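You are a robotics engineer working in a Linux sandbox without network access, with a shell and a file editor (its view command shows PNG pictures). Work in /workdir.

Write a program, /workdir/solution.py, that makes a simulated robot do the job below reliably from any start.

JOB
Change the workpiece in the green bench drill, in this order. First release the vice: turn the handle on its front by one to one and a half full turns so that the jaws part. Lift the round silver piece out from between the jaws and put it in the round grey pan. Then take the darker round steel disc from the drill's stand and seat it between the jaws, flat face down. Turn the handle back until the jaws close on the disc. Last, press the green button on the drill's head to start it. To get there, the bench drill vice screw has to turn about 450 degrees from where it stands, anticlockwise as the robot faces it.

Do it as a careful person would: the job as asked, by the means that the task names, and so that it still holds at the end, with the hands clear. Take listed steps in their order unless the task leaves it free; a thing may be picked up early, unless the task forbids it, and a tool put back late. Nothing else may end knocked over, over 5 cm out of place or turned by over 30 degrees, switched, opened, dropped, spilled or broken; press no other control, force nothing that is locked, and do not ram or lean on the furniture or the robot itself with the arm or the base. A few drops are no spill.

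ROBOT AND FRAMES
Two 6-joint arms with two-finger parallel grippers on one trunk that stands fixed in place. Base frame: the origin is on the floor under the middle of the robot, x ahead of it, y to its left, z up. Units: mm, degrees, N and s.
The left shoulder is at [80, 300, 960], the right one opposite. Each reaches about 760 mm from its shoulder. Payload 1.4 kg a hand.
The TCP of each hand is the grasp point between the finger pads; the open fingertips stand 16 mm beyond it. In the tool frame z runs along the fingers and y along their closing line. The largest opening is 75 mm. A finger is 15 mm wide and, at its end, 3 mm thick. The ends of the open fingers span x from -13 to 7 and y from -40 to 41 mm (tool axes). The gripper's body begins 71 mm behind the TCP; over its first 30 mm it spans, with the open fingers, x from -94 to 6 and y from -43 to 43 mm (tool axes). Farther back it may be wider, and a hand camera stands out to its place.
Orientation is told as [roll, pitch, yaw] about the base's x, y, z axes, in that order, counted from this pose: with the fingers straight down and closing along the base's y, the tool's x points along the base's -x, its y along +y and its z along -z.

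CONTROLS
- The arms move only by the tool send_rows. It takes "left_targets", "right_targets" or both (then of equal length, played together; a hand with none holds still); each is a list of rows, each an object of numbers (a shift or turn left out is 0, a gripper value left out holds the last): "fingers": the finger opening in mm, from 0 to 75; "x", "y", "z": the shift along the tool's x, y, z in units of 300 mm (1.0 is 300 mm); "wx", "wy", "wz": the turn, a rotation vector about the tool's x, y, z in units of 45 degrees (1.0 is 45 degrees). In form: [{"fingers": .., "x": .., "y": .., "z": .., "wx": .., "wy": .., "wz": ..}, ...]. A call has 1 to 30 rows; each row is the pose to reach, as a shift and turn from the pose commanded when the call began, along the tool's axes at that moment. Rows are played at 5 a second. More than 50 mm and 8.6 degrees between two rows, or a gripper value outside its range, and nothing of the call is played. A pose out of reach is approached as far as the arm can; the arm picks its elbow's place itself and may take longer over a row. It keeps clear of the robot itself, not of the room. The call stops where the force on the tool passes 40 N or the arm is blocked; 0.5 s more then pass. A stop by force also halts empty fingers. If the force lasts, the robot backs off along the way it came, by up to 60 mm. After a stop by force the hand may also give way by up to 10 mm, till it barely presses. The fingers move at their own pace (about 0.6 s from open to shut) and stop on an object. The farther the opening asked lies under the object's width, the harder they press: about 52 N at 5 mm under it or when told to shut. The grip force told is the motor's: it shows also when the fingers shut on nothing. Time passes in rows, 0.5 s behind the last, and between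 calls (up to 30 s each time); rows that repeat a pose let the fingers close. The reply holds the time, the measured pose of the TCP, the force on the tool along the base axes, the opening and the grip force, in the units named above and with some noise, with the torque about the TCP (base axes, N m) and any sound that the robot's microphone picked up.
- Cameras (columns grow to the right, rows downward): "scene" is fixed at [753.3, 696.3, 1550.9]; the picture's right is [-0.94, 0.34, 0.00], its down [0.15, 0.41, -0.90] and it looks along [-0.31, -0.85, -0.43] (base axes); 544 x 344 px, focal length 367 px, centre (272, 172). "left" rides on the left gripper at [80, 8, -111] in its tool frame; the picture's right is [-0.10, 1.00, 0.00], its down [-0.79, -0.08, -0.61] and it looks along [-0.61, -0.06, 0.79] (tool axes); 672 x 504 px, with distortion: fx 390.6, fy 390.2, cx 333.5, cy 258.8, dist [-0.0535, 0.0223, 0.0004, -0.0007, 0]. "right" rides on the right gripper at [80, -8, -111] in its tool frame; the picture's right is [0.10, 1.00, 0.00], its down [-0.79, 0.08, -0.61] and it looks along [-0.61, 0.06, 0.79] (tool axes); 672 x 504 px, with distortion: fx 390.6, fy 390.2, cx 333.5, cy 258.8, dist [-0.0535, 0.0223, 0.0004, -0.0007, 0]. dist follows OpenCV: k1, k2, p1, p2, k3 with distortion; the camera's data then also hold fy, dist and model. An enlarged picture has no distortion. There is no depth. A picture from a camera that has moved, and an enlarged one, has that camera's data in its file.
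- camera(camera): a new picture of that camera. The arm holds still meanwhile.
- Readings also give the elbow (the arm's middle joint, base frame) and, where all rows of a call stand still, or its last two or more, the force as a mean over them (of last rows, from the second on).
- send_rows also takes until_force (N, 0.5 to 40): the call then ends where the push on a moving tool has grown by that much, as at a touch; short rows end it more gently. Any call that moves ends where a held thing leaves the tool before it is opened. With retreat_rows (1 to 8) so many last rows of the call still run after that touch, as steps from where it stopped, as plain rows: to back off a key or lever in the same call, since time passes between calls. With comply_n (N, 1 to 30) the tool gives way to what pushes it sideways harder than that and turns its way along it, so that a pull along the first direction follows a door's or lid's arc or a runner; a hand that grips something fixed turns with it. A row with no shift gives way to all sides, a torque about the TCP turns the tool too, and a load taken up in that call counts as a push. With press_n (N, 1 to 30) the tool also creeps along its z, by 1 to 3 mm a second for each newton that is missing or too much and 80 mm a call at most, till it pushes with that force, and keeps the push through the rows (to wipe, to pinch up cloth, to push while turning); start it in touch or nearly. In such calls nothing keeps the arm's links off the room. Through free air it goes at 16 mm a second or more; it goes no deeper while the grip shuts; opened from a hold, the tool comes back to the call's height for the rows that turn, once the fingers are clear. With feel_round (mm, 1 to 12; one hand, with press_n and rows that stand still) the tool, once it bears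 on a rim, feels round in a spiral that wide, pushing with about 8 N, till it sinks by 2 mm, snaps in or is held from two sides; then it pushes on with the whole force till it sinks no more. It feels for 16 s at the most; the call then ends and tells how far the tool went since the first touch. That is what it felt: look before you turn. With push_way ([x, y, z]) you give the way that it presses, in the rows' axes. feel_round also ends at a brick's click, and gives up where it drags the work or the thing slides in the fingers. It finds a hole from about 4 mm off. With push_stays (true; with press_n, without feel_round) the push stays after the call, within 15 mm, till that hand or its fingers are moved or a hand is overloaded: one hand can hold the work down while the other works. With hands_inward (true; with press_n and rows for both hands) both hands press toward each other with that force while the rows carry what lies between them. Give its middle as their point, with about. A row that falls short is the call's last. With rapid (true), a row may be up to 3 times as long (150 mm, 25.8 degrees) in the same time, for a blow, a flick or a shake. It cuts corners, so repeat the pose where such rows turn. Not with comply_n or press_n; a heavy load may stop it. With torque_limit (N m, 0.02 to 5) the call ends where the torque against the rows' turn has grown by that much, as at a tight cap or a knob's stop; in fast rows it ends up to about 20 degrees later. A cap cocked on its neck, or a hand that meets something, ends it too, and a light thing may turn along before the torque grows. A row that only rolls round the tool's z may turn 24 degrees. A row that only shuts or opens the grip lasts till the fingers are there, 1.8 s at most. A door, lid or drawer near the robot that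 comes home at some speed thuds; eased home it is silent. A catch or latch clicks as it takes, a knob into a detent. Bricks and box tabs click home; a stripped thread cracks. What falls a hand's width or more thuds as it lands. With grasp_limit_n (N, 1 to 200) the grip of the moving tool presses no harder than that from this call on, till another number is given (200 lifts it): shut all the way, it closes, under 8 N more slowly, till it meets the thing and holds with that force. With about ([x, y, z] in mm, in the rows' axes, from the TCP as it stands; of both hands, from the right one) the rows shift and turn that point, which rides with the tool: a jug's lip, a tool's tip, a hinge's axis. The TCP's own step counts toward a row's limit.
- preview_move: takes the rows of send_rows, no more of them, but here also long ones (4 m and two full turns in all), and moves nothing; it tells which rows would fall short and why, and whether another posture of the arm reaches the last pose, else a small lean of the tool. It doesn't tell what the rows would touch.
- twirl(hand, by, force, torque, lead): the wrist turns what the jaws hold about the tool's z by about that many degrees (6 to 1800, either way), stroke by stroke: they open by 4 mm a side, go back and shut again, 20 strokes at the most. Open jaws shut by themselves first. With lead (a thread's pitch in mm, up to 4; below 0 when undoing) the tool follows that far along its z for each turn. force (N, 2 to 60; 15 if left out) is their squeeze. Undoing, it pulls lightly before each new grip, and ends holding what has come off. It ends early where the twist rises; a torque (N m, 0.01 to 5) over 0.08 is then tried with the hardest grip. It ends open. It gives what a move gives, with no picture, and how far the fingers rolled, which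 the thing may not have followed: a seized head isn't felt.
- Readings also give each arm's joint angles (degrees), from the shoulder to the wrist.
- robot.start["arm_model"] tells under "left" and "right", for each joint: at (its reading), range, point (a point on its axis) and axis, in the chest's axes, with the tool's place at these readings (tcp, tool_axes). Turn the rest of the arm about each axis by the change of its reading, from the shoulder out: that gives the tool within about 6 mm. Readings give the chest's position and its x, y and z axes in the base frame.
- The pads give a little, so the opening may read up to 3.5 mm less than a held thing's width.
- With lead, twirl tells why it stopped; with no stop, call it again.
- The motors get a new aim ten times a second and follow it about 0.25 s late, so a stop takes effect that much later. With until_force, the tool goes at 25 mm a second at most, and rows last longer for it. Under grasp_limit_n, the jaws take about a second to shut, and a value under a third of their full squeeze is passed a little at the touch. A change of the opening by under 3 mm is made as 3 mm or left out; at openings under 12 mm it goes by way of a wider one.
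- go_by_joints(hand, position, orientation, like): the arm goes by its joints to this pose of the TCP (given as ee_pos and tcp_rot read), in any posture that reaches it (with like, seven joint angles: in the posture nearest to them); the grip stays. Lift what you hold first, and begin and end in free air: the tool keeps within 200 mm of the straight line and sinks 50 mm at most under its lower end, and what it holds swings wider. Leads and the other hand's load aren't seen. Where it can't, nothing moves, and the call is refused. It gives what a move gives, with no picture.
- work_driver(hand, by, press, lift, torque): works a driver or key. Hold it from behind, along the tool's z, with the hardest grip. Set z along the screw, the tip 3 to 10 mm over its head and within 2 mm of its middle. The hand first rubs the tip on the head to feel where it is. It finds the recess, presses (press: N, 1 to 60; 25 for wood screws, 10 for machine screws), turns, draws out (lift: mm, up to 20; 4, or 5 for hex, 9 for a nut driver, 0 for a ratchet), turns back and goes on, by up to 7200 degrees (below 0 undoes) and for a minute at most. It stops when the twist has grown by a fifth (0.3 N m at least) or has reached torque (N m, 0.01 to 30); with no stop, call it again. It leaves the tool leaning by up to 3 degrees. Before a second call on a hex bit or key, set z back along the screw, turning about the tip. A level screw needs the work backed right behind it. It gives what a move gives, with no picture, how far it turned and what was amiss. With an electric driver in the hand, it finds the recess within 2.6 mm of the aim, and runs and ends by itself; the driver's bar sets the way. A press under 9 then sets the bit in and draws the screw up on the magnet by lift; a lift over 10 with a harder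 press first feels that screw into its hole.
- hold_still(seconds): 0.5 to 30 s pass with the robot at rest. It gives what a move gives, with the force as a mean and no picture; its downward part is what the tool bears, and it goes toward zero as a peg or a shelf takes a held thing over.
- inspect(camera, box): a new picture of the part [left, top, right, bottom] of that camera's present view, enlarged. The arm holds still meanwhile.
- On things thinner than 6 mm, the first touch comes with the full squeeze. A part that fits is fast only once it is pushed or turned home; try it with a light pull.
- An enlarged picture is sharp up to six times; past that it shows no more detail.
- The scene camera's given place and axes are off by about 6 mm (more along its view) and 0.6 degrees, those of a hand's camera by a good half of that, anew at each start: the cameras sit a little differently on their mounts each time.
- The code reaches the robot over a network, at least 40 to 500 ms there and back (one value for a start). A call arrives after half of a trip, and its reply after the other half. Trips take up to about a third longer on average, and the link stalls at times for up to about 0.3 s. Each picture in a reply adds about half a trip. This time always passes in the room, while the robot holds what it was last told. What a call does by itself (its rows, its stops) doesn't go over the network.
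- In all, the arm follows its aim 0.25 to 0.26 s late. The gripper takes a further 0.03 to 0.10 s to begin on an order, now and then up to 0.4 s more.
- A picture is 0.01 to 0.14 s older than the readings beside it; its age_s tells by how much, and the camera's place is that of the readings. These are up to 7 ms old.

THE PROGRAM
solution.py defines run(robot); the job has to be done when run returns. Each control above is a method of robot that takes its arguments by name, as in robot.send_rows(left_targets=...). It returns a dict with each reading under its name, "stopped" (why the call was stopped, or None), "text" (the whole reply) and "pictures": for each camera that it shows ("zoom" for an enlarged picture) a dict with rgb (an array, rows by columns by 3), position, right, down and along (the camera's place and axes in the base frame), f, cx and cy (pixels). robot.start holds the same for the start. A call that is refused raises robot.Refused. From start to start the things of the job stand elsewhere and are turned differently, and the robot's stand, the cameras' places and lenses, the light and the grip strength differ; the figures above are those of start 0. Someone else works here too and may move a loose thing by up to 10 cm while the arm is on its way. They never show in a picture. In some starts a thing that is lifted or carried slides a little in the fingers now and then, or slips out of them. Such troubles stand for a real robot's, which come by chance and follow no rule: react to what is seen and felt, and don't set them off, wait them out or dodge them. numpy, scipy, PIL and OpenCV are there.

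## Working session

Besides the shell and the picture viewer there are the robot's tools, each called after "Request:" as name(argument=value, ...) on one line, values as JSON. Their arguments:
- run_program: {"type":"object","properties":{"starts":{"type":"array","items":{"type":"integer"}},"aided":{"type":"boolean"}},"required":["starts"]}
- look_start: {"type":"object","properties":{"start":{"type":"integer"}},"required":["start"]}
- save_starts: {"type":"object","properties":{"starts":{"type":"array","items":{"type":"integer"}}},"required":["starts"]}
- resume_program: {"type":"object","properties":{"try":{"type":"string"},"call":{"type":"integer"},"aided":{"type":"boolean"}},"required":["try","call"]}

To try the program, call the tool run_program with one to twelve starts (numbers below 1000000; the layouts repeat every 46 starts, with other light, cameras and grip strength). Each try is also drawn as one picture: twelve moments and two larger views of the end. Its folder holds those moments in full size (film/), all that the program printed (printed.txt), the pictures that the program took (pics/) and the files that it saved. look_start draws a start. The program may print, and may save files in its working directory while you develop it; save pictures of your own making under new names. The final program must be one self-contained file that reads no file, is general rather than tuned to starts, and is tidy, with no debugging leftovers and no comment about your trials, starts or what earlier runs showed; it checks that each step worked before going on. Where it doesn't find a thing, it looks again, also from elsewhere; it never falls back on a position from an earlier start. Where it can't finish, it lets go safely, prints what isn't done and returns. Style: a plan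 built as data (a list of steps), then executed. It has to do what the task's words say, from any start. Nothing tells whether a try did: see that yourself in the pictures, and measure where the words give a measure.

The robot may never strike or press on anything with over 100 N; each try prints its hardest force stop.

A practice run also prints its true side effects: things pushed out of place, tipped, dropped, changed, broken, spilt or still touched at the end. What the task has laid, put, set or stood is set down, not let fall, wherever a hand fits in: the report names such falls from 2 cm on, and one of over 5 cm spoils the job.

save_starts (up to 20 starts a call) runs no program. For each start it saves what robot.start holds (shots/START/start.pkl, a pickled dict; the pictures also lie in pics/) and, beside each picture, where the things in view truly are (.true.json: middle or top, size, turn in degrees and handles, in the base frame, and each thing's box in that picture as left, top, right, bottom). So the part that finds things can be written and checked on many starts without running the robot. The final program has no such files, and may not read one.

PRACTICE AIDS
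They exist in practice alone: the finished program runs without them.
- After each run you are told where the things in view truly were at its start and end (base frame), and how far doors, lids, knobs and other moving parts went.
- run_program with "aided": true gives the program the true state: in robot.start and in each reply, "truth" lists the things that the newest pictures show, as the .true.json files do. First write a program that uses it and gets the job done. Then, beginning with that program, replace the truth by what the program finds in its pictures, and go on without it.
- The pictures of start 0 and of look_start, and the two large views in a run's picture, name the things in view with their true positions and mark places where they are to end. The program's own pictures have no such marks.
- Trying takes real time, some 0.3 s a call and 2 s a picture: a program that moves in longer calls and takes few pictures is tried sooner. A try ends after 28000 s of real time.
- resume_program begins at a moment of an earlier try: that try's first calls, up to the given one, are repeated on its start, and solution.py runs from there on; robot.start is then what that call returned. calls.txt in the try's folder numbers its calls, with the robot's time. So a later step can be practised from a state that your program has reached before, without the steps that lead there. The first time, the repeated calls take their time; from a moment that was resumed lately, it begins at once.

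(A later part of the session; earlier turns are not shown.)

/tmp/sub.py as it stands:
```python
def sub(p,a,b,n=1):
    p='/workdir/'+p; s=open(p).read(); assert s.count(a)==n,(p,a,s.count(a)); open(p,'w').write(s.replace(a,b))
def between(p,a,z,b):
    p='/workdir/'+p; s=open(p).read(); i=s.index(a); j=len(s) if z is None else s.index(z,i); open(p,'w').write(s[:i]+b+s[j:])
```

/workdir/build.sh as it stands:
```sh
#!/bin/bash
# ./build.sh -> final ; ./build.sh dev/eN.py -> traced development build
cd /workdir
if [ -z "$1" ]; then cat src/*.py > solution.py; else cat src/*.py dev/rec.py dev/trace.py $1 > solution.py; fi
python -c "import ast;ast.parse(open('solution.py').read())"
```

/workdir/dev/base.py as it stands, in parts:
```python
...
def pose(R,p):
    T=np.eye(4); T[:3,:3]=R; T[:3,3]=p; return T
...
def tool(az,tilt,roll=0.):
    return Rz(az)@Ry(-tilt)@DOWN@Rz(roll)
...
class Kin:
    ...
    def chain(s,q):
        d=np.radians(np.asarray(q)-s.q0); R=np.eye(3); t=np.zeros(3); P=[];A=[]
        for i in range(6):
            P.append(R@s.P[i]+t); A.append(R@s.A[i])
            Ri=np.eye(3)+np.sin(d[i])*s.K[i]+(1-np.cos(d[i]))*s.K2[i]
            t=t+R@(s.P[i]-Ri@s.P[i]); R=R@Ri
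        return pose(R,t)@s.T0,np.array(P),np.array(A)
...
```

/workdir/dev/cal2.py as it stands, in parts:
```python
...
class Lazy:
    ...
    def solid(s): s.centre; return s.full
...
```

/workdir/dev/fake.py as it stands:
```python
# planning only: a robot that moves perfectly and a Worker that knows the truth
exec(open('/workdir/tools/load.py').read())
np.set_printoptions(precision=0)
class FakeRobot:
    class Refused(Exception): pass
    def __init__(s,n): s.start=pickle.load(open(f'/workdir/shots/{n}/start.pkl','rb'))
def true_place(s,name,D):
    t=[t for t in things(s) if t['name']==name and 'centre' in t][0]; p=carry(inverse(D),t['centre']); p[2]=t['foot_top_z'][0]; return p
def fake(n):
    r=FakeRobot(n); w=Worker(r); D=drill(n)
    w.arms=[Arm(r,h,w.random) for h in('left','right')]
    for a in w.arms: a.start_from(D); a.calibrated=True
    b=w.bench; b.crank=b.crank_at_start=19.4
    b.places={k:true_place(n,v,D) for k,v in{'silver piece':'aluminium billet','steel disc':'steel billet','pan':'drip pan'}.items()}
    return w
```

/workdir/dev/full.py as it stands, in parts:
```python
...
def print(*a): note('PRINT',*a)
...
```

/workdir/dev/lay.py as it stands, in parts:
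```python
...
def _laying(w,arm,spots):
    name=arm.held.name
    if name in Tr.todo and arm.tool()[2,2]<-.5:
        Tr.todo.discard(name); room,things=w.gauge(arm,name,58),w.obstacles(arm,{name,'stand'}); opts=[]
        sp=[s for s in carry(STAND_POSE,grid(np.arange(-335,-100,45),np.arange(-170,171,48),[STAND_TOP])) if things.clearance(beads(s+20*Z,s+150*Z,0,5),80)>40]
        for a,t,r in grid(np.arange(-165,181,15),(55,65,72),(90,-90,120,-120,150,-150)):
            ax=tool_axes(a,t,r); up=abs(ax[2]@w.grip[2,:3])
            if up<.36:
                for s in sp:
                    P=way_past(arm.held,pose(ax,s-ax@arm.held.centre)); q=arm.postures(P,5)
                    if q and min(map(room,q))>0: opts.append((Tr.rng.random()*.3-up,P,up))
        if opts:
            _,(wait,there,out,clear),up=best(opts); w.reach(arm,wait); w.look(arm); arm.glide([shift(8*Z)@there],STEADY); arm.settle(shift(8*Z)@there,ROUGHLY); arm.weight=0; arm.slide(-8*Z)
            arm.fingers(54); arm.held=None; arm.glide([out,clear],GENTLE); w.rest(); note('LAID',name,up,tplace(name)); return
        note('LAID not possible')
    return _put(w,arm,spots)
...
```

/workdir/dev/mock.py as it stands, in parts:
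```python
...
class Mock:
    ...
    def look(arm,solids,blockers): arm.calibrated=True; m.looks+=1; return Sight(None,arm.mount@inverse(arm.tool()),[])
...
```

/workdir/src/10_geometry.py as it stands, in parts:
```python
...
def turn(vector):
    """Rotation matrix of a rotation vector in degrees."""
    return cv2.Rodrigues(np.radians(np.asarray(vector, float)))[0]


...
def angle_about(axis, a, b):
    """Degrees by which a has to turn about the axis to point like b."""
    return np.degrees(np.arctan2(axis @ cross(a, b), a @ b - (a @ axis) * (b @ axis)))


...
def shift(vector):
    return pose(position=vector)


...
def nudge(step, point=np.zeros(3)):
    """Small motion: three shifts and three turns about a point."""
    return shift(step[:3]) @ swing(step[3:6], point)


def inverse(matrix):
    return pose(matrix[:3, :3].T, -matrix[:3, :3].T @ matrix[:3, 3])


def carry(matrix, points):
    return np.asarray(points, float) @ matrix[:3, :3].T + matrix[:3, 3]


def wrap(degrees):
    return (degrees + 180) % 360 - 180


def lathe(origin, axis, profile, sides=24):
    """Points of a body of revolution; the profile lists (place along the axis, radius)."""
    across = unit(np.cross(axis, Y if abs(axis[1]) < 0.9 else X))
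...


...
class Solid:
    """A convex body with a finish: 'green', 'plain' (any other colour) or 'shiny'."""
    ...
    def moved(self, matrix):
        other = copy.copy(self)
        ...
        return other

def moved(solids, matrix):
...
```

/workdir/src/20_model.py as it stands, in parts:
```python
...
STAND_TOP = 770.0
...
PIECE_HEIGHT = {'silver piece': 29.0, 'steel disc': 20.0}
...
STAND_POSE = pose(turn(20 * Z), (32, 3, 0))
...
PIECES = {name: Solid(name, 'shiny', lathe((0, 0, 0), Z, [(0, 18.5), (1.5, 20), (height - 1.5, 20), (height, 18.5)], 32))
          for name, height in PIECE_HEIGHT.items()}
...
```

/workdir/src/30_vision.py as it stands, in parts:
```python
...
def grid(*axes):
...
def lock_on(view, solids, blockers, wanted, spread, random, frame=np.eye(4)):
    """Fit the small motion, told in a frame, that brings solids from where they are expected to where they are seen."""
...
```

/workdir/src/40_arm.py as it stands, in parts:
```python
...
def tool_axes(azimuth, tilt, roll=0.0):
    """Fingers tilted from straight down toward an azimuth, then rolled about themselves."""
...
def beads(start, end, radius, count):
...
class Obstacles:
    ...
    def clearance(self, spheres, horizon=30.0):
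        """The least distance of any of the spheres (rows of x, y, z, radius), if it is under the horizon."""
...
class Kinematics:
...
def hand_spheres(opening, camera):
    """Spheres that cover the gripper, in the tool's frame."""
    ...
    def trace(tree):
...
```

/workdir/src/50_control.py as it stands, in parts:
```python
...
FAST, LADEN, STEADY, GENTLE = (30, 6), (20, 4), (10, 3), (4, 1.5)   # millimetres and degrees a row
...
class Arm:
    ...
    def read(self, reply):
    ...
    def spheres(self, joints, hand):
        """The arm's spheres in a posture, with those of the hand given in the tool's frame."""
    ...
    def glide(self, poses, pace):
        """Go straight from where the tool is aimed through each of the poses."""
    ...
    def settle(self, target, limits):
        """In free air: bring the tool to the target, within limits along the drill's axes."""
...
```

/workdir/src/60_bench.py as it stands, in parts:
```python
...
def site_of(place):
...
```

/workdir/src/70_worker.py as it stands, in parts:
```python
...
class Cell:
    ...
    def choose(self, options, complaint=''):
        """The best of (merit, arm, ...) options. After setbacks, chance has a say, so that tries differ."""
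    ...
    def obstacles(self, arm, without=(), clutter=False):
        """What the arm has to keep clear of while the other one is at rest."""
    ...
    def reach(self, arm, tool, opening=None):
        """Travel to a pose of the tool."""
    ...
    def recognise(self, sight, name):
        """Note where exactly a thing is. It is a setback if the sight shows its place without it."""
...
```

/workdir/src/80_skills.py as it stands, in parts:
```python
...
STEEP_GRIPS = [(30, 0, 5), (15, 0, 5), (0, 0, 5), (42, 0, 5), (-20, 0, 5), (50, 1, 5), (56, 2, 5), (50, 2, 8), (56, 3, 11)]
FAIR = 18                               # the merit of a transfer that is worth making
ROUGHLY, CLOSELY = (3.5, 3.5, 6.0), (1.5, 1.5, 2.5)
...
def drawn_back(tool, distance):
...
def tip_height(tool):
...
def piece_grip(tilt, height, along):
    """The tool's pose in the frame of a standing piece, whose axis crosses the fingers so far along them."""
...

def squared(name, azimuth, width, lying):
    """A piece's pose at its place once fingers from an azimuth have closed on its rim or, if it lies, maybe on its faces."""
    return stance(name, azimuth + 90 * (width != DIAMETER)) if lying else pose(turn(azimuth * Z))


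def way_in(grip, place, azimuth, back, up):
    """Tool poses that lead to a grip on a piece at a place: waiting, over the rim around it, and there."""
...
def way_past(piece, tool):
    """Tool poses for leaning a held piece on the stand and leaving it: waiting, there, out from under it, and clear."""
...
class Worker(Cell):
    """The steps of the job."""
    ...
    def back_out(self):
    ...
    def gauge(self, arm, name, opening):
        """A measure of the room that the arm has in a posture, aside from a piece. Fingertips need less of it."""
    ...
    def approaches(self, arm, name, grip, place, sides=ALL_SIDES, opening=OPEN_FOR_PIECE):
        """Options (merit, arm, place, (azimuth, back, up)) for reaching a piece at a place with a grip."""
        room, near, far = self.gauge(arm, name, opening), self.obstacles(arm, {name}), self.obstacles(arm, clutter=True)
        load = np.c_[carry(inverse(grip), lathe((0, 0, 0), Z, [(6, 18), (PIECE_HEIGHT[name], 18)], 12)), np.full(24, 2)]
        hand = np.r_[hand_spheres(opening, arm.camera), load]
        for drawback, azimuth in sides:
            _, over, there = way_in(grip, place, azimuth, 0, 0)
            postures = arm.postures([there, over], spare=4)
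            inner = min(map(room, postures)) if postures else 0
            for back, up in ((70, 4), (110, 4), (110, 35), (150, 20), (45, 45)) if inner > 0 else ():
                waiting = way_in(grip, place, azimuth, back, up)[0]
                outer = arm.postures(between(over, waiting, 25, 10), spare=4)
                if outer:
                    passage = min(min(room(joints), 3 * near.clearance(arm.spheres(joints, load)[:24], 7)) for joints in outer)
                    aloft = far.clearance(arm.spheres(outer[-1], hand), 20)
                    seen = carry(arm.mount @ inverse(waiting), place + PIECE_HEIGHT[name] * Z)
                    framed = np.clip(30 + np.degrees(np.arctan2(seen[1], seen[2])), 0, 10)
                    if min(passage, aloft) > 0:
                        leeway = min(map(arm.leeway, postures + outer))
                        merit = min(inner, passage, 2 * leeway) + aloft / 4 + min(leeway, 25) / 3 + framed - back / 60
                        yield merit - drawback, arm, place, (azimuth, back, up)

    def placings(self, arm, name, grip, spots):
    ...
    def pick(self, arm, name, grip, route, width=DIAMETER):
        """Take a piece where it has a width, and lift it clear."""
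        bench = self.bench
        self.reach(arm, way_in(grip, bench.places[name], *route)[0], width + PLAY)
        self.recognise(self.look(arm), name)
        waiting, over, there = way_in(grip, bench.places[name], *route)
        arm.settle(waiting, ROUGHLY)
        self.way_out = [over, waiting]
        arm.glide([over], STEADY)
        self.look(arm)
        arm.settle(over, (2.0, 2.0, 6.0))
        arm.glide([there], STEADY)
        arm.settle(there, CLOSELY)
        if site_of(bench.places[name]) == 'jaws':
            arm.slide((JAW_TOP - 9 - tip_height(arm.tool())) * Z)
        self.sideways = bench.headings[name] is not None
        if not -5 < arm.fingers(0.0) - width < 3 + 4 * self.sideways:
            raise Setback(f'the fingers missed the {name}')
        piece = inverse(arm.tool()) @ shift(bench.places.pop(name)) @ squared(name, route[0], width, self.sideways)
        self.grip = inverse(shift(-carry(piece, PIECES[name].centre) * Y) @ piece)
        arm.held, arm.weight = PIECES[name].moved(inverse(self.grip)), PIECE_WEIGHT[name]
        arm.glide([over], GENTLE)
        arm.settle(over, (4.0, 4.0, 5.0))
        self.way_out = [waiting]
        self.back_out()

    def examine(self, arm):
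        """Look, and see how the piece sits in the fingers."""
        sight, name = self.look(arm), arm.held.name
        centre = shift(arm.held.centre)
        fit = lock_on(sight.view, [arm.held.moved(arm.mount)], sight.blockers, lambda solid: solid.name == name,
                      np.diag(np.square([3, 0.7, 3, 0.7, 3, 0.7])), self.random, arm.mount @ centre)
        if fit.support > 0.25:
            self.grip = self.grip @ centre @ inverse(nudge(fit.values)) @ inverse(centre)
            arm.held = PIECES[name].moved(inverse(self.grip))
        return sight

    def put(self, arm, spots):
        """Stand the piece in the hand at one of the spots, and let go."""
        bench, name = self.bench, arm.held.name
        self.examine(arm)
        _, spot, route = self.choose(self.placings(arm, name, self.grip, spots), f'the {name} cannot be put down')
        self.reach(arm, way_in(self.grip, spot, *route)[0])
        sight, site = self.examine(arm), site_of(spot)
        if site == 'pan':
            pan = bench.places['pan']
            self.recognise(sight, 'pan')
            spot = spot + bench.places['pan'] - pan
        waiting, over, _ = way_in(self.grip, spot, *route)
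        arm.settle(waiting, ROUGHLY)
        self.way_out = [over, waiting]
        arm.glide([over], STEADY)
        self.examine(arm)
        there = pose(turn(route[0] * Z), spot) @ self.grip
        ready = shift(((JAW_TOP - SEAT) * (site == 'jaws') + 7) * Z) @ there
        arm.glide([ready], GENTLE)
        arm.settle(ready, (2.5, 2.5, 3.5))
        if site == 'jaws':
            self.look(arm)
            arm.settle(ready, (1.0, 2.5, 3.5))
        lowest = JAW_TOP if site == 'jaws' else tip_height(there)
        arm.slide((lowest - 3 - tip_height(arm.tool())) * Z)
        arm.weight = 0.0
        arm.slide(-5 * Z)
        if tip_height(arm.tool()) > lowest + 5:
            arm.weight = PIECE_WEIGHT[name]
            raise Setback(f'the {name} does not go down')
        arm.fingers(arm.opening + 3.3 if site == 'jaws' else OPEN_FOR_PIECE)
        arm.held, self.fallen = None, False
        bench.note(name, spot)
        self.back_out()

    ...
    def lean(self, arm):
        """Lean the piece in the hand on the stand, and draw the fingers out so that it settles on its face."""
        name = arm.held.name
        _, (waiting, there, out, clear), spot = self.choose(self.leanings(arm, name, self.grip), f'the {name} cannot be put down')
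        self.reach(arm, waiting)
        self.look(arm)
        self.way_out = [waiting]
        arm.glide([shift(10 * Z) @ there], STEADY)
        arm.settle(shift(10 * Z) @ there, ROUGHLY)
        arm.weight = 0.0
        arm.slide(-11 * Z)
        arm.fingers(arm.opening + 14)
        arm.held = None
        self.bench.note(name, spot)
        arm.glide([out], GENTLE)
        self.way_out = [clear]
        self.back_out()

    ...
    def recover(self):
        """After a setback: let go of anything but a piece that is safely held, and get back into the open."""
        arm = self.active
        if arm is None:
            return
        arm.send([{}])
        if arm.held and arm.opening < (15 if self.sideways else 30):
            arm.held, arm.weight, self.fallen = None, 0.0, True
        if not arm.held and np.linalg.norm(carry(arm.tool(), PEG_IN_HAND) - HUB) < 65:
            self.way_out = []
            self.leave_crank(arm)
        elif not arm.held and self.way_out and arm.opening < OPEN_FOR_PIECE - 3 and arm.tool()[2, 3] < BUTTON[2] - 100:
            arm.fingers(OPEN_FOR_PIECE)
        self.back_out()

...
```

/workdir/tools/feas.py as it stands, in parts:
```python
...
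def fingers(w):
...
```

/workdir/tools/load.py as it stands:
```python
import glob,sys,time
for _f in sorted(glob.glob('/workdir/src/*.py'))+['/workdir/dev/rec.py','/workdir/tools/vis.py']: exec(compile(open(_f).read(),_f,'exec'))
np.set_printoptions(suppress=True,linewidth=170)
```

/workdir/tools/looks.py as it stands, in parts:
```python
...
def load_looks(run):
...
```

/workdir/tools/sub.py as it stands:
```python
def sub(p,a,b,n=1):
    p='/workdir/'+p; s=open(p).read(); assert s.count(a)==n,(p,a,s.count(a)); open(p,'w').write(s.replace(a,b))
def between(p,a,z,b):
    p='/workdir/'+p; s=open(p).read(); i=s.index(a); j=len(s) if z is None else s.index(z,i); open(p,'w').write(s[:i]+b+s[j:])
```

```bash
cd /workdir; cat > dev/t_exam.py <<'E'
exec(open('/workdir/tools/looks.py').read())
rng=np.random.default_rng(0); R={}
for run in sys.argv[1:]:
    for l in load_looks(run):
        if not l['held']: continue
        name,pts=l['held']; t=l['truth'][name]
        if t is None or t[1]>7: continue
        T=l['tool']; true=carry(inverse(T),t[0]+(PIECE_HEIGHT[name]/2+18.5*np.sin(np.radians(t[1])))*Z); held=Solid(name,'shiny',pts); down=-T[2,:3]
        err=(rng.normal(0,1.3,3)+down*rng.choice([rng.normal(0,2),rng.normal(0,2),-7]))*(1,0,1)
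        held=held.moved(shift((true+err-held.centre)*(1,0,1))); centre=shift(held.centre)
        for key,iso,g,rot in (('none',0,0,0),('old',3,0,3),('g.4',.4,4,2),('g.2',.2,4,1),('g.8',.8,4,2),('g.2r.4',.2,4,.4)):
            v=np.zeros(6)
            if iso:
                S=np.diag(np.square([iso,.7,iso,.7,rot,.7])); S[:3,:3]+=g*g*np.outer(down,down)
                f=lock_on(l['view'],[held.moved(l['mount'])],l['sight'].blockers,lambda s:s.name==name,S,rng,l['mount']@centre)
                if f.support>.25: v=f.values
            e=T[:3,:3]@((err+v[:3])*(1,0,1)); R.setdefault((name[:2],'steep' if T[2,2]<-.5 else 'level',key),[]).append((e[2],np.hypot(*e[:2]),v[4]))
for k,v in sorted(R.items()): v=np.array(v); print(*k,len(v),'z mean %.1f rms %.1f max %.1f | xy rms %.1f max %.1f | rot rms %.1f'%(v[:,0].mean(),np.sqrt((v[:,0]**2).mean()),abs(v[:,0]).max(),np.sqrt((v[:,1]**2).mean()),v[:,1].max(),np.sqrt((v[:,2]**2).mean())))
E
export OMP_NUM_THREADS=2; timeout 560 python dev/t_exam.py 020_start{85,63,77,65,49,50,52,55,56,62,68}
```

```text
si level g.2 35 z mean 1.3 rms 3.7 max 12.2 | xy rms 1.1 max 2.6 | rot rms 0.4
si level g.2r.4 35 z mean 1.5 rms 4.0 max 12.2 | xy rms 1.1 max 2.6 | rot rms 0.1
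si level g.4 35 z mean 1.4 rms 3.6 max 8.8 | xy rms 1.1 max 2.6 | rot rms 1.7
si level g.8 35 z mean 1.6 rms 3.9 max 8.8 | xy rms 1.0 max 2.6 | rot rms 1.7
si level none 35 z mean 2.7 rms 4.4 max 9.6 | xy rms 1.1 max 2.6 | rot rms 0.0
si level old 35 z mean 0.3 rms 2.7 max 8.5 | xy rms 1.5 max 5.1 | rot rms 2.7
si steep g.2 36 z mean 0.3 rms 0.9 max 2.3 | xy rms 1.3 max 2.9 | rot rms 0.6
si steep g.2r.4 36 z mean 0.3 rms 0.9 max 2.2 | xy rms 1.3 max 2.9 | rot rms 0.1
si steep g.4 36 z mean 0.3 rms 0.9 max 2.3 | xy rms 1.3 max 2.9 | rot rms 0.9
si steep g.8 36 z mean 0.3 rms 1.0 max 2.3 | xy rms 1.2 max 2.5 | rot rms 0.8
si steep none 36 z mean 2.4 rms 4.8 max 9.1 | xy rms 1.4 max 3.0 | rot rms 0.0
si steep old 36 z mean 0.4 rms 0.8 max 2.3 | xy rms 2.2 max 5.6 | rot rms 1.4
st level g.2 48 z mean 0.5 rms 2.6 max 11.4 | xy rms 1.3 max 3.5 | rot rms 0.6
st level g.2r.4 48 z mean 0.5 rms 2.6 max 11.5 | xy rms 1.3 max 3.5 | rot rms 0.1
st level g.4 48 z mean 0.4 rms 2.6 max 11.4 | xy rms 1.3 max 3.5 | rot rms 1.8
st level g.8 48 z mean 0.4 rms 2.6 max 11.4 | xy rms 1.2 max 3.4 | rot rms 1.7
st level none 48 z mean 2.0 rms 4.4 max 8.9 | xy rms 1.3 max 3.5 | rot rms 0.0
st level old 48 z mean 0.4 rms 2.8 max 11.4 | xy rms 1.2 max 3.1 | rot rms 2.6
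st steep g.2 33 z mean 0.7 rms 3.6 max 19.6 | xy rms 1.3 max 2.6 | rot rms 0.6
st steep g.2r.4 33 z mean 0.7 rms 3.6 max 19.6 | xy rms 1.3 max 2.6 | rot rms 0.2
st steep g.4 33 z mean 1.1 rms 3.8 max 19.6 | xy rms 1.3 max 2.6 | rot rms 1.0
st steep g.8 33 z mean 1.0 rms 3.6 max 18.7 | xy rms 1.3 max 2.7 | rot rms 1.0
st steep none 33 z mean 2.9 rms 4.9 max 9.2 | xy rms 1.3 max 2.6 | rot rms 0.0
st steep old 33 z mean 1.0 rms 3.4 max 18.8 | xy rms 2.7 max 6.7 | rot rms 1.4
```

```bash
cd /workdir; cat > /tmp/e5.py <<'E'
exec(open('/workdir/tools/sub.py').read())
p='src/80_skills.py'
sub(p,'''        arm.glide([over], GENTLE)
        arm.settle(over, (4.0, 4.0, 5.0))
        self.way_out = [waiting]
        self.back_out()
''','''        arm.glide([shift(SKIM * Z) @ over], GENTLE)
        arm.settle(shift(SKIM * Z) @ over, (4.0, 4.0, 5.0))
        self.way_out = [waiting]
''')
between(p,'    def examine(','        there = pose(turn(route[0] * Z), spot) @ self.grip','''    def examine(self, arm):
        """Look, and see how far the piece has slid in the fingers."""
        sight, name = self.look(arm), arm.held.name
        centre, sliding = shift(arm.held.centre), np.r_[3.5 * arm.tool()[2, :3], 0, 0, 0]
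        spread = np.diag(np.square([0.9, 0.7, 0.9, 0.7, 2.0, 0.7])) + np.outer(sliding, sliding)
        fit = lock_on(sight.view, [arm.held.moved(arm.mount)], sight.blockers, lambda solid: solid.name == name,
                      spread, self.random, arm.mount @ centre)
        if fit.support > 0.25:
            self.grip = self.grip @ centre @ inverse(nudge(fit.values)) @ inverse(centre)
            arm.held = PIECES[name].moved(inverse(self.grip))
        return sight

    def passable(self, arm, corners):
        """Tells if the tool, with what it holds, can go straight from each of the poses to the next."""
        room, things = self.gauge(arm, None, arm.opening), self.obstacles(arm)
        postures = arm.postures([step for pair in zip(corners, corners[1:]) for step in between(*pair, 12, 5)], spare=2)
        if not postures or min(map(arm.leeway, postures)) < 2:
            return False
        if arm.held:
            load = load_spheres(arm.held.name, self.grip)
            if min(things.clearance(arm.spheres(joints, load)[:len(load)]) for joints in postures) < 7:
                return False
        return min(map(room, postures)) >= min(9, room(postures[0]) - 1, max(1, room(postures[-1]) - 1))

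    def convey(self, arm, ends):
        """Carry the piece upright and no higher than need be to the first of the ends that can be reached so,
        or else by any free way to the last. Tells to which."""
        for backing in (False, True):
            if backing:
                self.back_out()
            start = arm.chain(arm.goal)[0]
            for end in ends:
                top = max(start[2, 3], end[2, 3] + SKIM)
                corners = [shift((top - corner[2, 3]) * Z) @ corner for corner in (start, end)] + [end]
                if self.passable(arm, [start] + corners):
                    self.way_out = []
                    for corner in corners:
                        if len(between(arm.chain(arm.goal)[0], corner, 1, 1)) > 1:
                            arm.glide([corner], LADEN)
                    return end
        self.reach(arm, ends[-1])
        return ends[-1]

    def put(self, arm, spots):
        """Stand the piece in the hand at one of the spots, and let go."""
        bench, name = self.bench, arm.held.name
        azimuth = angle_about(Z, X, (arm.tool() @ inverse(self.grip))[:3, 0])
        _, spot, route = self.choose(((merit - abs(wrap(route[0] - azimuth)) / 12, arm, spot, route)
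                                      for merit, _, spot, route in self.placings(arm, name, self.grip, spots)),
                                     f'the {name} cannot be put down')
        (waiting, over, _), site = way_in(self.grip, spot, *route), site_of(spot)
        if self.convey(arm, [waiting] if site == 'pan' else [over, waiting]) is waiting:
            sight = self.examine(arm)
            if site == 'pan':
                pan = bench.places['pan']
                self.recognise(sight, 'pan')
                spot = spot + bench.places['pan'] - pan
            waiting, over, _ = way_in(self.grip, spot, *route)
            arm.settle(waiting, ROUGHLY)
            self.way_out = [waiting]
            arm.glide([over], STEADY)
        self.way_out = [over, waiting]
        self.examine(arm)
''')
sub(p,"if tip_height(arm.tool()) > lowest + 5:","if tip_height(arm.tool()) > lowest + (5 if site == 'jaws' else 12):")
sub(p,'''        load = np.c_[carry(inverse(grip), lathe((0, 0, 0), Z, [(6, 18), (PIECE_HEIGHT[name], 18)], 12)), np.full(24, 2)]
        hand = np.r_[hand_spheres(opening, arm.camera), load]
''','''        load, (spare, least) = load_spheres(name, grip, 6), (1.5, -2) if arm.held else (4, 0)
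        hand = np.r_[hand_spheres(opening, arm.camera), load]
''')
sub(p,'''            postures = arm.postures([there, over], spare=4)
            inner = min(map(room, postures)) if postures else 0
''','''            postures = arm.postures([there, over], spare)
            inner = min(map(room, postures)) if postures else least
''')
sub(p,"if inner > 0 else ()","if inner > least else ()")
sub(p,"outer = arm.postures(between(over, waiting, 25, 10), spare=4)","outer = arm.postures(between(over, waiting, 25, 10), spare)")
sub(p,"arm.spheres(joints, load)[:24], 7)","arm.spheres(joints, load)[:len(load)], 7)")
sub(p,"if min(passage, aloft) > 0:","if min(passage, aloft) > least:")
sub(p,'''def squared(''','''def load_spheres(name, grip, lowest=2):
    """Spheres along both rims of a gripped piece, in the tool's frame."""
    rims = lathe((0, 0, 0), Z, [(lowest, 18), (PIECE_HEIGHT[name], 18)], 12)
    return np.c_[carry(inverse(grip), rims), np.full(len(rims), 2)]


def squared(''')
sub(p,'''FAIR = 18 ''','''SKIM = 5                                # how much higher a piece is carried than it has to be lifted
FAIR = 18 ''')
sub(p,'''            arm.held, arm.weight, self.fallen = None, 0.0, True
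''','''            arm.held, arm.weight, self.fallen = None, 0.0, True
            away = shift(6 * Z) @ drawn_back(arm.tool(), 60)
            self.way_out = self.way_out or [away] * self.passable(arm, [arm.tool(), away])
''')
E
python /tmp/e5.py; ./build.sh; sed -n '70,200p' dev/mock.py | cut -c1-260
```

```text
    def look(arm,solids,blockers): arm.calibrated=True; m.looks+=1; return Sight(None,arm.mount@inverse(arm.tool()),[])
    Arm.look=look; Cell.overview=lambda s:s.scene
    def examine(w,arm):
        w.grip=pose(turn(-np.degrees(np.arctan2(-m.held[1][0,1],m.held[1][1,1]))*Z))@m.held[1]; m.looks+=1
    Worker.examine=examine; Worker.running=lambda w,s:m.started
    Bench.check=lambda b,sight,name,place,heading,within:(Find(.7,m.b.places[name].copy(),m.b.headings[name]),1) if np.linalg.norm(m.b.places[name]-place)<within else (Find(0,place,heading),1)
    def search(b,sight,name,near=None,within=np.inf,kinds=None):
        p=m.b.places[name]; return [Find(.7,p.copy(),m.b.headings[name])] if near is None or np.linalg.norm(p-near)<within else []
    Bench.search=search
    def measure(b,sight,within): b.crank=m.b.crank; return True
    Bench.measure_crank=measure
    G['find_drill']=lambda v,r:[(Fit(np.zeros(9),None,.5,100),m.D)]
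if __name__=='__main__':
    trouble=None; _print=print
    for a in sys.argv[1:]:
        if not a.isdigit(): trouble={'disc':'steel disc'}.get(a,a); continue
        m=Mock(int(a),trouble); install(m); t=time.time(); said=[]
        print=lambda *x:said.append(' '.join(map(str,x)))
        try: run(m)
        except Exception:
            import traceback; said.append(traceback.format_exc()[-700:])
        _print(a,{k[:6]:site_of(v) for k,v in m.b.places.items() if k!='pan'},'most',round(m.most),'gap',round(m.b.gap(),1),'started',m.started,'calls',m.calls,'looks',m.looks,'worst',m.worst,'cpu',round(time.time()-t),[x for x in said if not x.startswith('don
```

```bash
cd /workdir; cat > /tmp/e6.py <<'E'
exec(open('/workdir/tools/sub.py').read())
sub('src/80_skills.py','''        self.reach(arm, waiting)
        self.look(arm)
        self.way_out = [waiting]
        arm.glide([shift(10 * Z) @ there], STEADY)''','''        self.convey(arm, [waiting])
        self.look(arm)
        self.way_out = [waiting]
        arm.glide([shift(10 * Z) @ there], STEADY)''')
sub('dev/mock.py',"if __name__=='__main__':\n","""_convey,_passable=Worker.convey,Worker.passable
def convey(w,arm,ends):
    w.tries=[]; r=_convey(w,arm,ends); print(''.join('-+'[bool(t)] for t in w.tries)); return r
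def passable(w,*a): r=_passable(w,*a); w.__dict__.setdefault('tries',[]).append(r); return r
Worker.convey,Worker.passable=convey,passable
if __name__=='__main__':
""")
E
python /tmp/e6.py; ./build.sh; export OMP_NUM_THREADS=1; (timeout 550 python dev/mock.py 0 1 2 5 7 8 13 16 > /tmp/p1.txt 2>&1 &  timeout 550 python dev/mock.py 17 19 21 28 30 31 39 4 > /tmp/p2.txt 2>&1; wait); cat /tmp/p1.txt /tmp/p2.txt | sed -e "s/{'silver': 'pan', 'steel ': 'jaws'}/ok/; s/gap 40.0 started True//" | cut -c1-200
```

```text
0 ok most 459  calls 202 looks 43 worst (14.9, 80) cpu 30 ['+', '+', '+', '+']
1 ok most 448  calls 196 looks 45 worst (6.5, 85) cpu 30 ['-+', '+', '+', '+']
2 ok most 462 gap 40.1 started True calls 207 looks 47 worst (13.9, 122) cpu 44 ['+', '+', '+', '+']
5 ok most 431 gap 40.1 started True calls 202 looks 48 worst (13.1, 114) cpu 60 ['+', '+', '+', '+']
7 ok most 461 gap 40.2 started True calls 203 looks 47 worst (3.2, 81) cpu 30 ['+', '+', '----', '+']
8 ok most 448  calls 214 looks 46 worst (12.1, 93) cpu 43 ['+', '--', '+', '+']
13 ok most 467  calls 190 looks 43 worst (6.3, 79) cpu 30 ['+', '+', '+', '+']
16 ok most 458 gap 40.1 started True calls 196 looks 43 worst (2.7, 80) cpu 20 ['+', '+', '+', '+']
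17 ok most 462 gap 40.2 started True calls 215 looks 51 worst (2.2, 91) cpu 24 ['+', '+', '--+', '+']
19 ok most 460 gap 40.1 started True calls 196 looks 43 worst (-5.1, 84) cpu 18 ['+', '+', '+', '+']
21 ok most 453 gap 40.2 started True calls 196 looks 48 worst (13.8, 82) cpu 49 ['+', '+', '----', '+']
28 ok most 462  calls 202 looks 46 worst (5.5, 88) cpu 39 ['+', '+', '+', '+']
30 ok most 456 gap 40.1 started True calls 222 looks 49 worst (7.6, 89) cpu 30 ['+', '+', '--+', '+']
31 ok most 459 gap 40.2 started True calls 199 looks 47 worst (7.2, 85) cpu 29 ['+', '+', '+', '+']
39 ok most 452  calls 206 looks 43 worst (4.0, 88) cpu 23 ['+', '+', '+', '+']
4 ok most 461 gap 40.2 started True calls 205 looks 47 worst (7.2, 87) cpu 31 ['+', '+', '+', '+']
```

```bash
cd /workdir; cat > /tmp/e7.py <<'E'
exec(open('/workdir/tools/sub.py').read())
sub('dev/lay.py',"(55,65,72),(90,-90,120,-120,150,-150))","(-55,-45,-35,-25,-15,70,78),(0,20,-20))")
sub('dev/lay.py',"if up<.36:","if up<(.36 if name=='steel disc' else .5):")
sub('dev/lay.py',"w.reach(arm,wait);","w.back_out(); w.reach(arm,wait);")
E
python /tmp/e7.py; cat > /tmp/t.py <<'E'
exec(open('/workdir/dev/fake.py').read())
for n in (0,2,5,8,13,21,39,28):
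    w=fake(n); b=w.bench; name='steel disc'; out=[]
    for arm in w.arms:
      for t0 in (0,15,30,42,56):
        grip=piece_grip(t0,5,8.5); held=PIECES[name].moved(inverse(grip)); room,things=w.gauge(arm,name,58),w.obstacles(arm,{name,'stand'}); k=0
        sp=[s for s in carry(STAND_POSE,grid(np.arange(-335,-100,45),np.arange(-170,171,48),[STAND_TOP])) if things.clearance(beads(s+20*Z,s+150*Z,0,5),80)>40]
        for a,t,r in grid(np.arange(-165,181,15),(-55,-45,-35,-25,-15,70,78),(0,20,-20)):
            ax=tool_axes(a,t,r); up=abs(ax[2]@grip[2,:3])
            if up<.36:
                for s in sp:
                    P=way_past(held,pose(ax,s-ax@held.centre)); q=arm.postures(P,5)
                    if q and min(map(room,q))>0: k+=1
        out.append(k)
    print(n,out,flush=True)
E
OMP_NUM_THREADS=1 timeout 300 python /tmp/t.py
```

```text
0 [119, 0, 14, 64, 156, 124, 0, 36, 103, 281]Traceback (most recent call last):
  File "/tmp/t.py", line 3, in <module>
    w=fake(n); b=w.bench; name='steel disc'; out=[]
  File "<string>", line 14, in fake
  File "<string>", line 8, in true_place
TypeError: 'Obstacles' object is not callable
```

```bash
cd /workdir
cat > tools/sum.sh <<'E'
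#!/bin/bash
# tools/sum.sh 021 : events of each try
cd /workdir; for d in runs/$1_start*; do echo "== ${d#*_start} $(tail -n 1 $d/trace.txt | cut -c1-50)"; grep -E 'LAID|leaned|pushed|setback|Traceback|Error|not done' $d/trace.txt | sed -e 's/(array(//g; s/PRINT //; s/; the commanded pose.*//; s/stopped in row.*hand)://' | cut -c1-130; done
E
cat > tools/sl.sh <<'E'
#!/bin/bash
awk -F'[][]' -v A=$2 -v B=$3 '$2>=A && $2<=B' /workdir/runs/$1/trace.txt | sed -e 's/(array(//g; s/ dq \[[^]]*\]//; s/; the commanded pose.*//' | grep -v -E 'search|TEXT' | cut -c1-${4:-170}
E
chmod +x tools/*.sh; ./build.sh dev/lay.py
```

```text
(no output)
```

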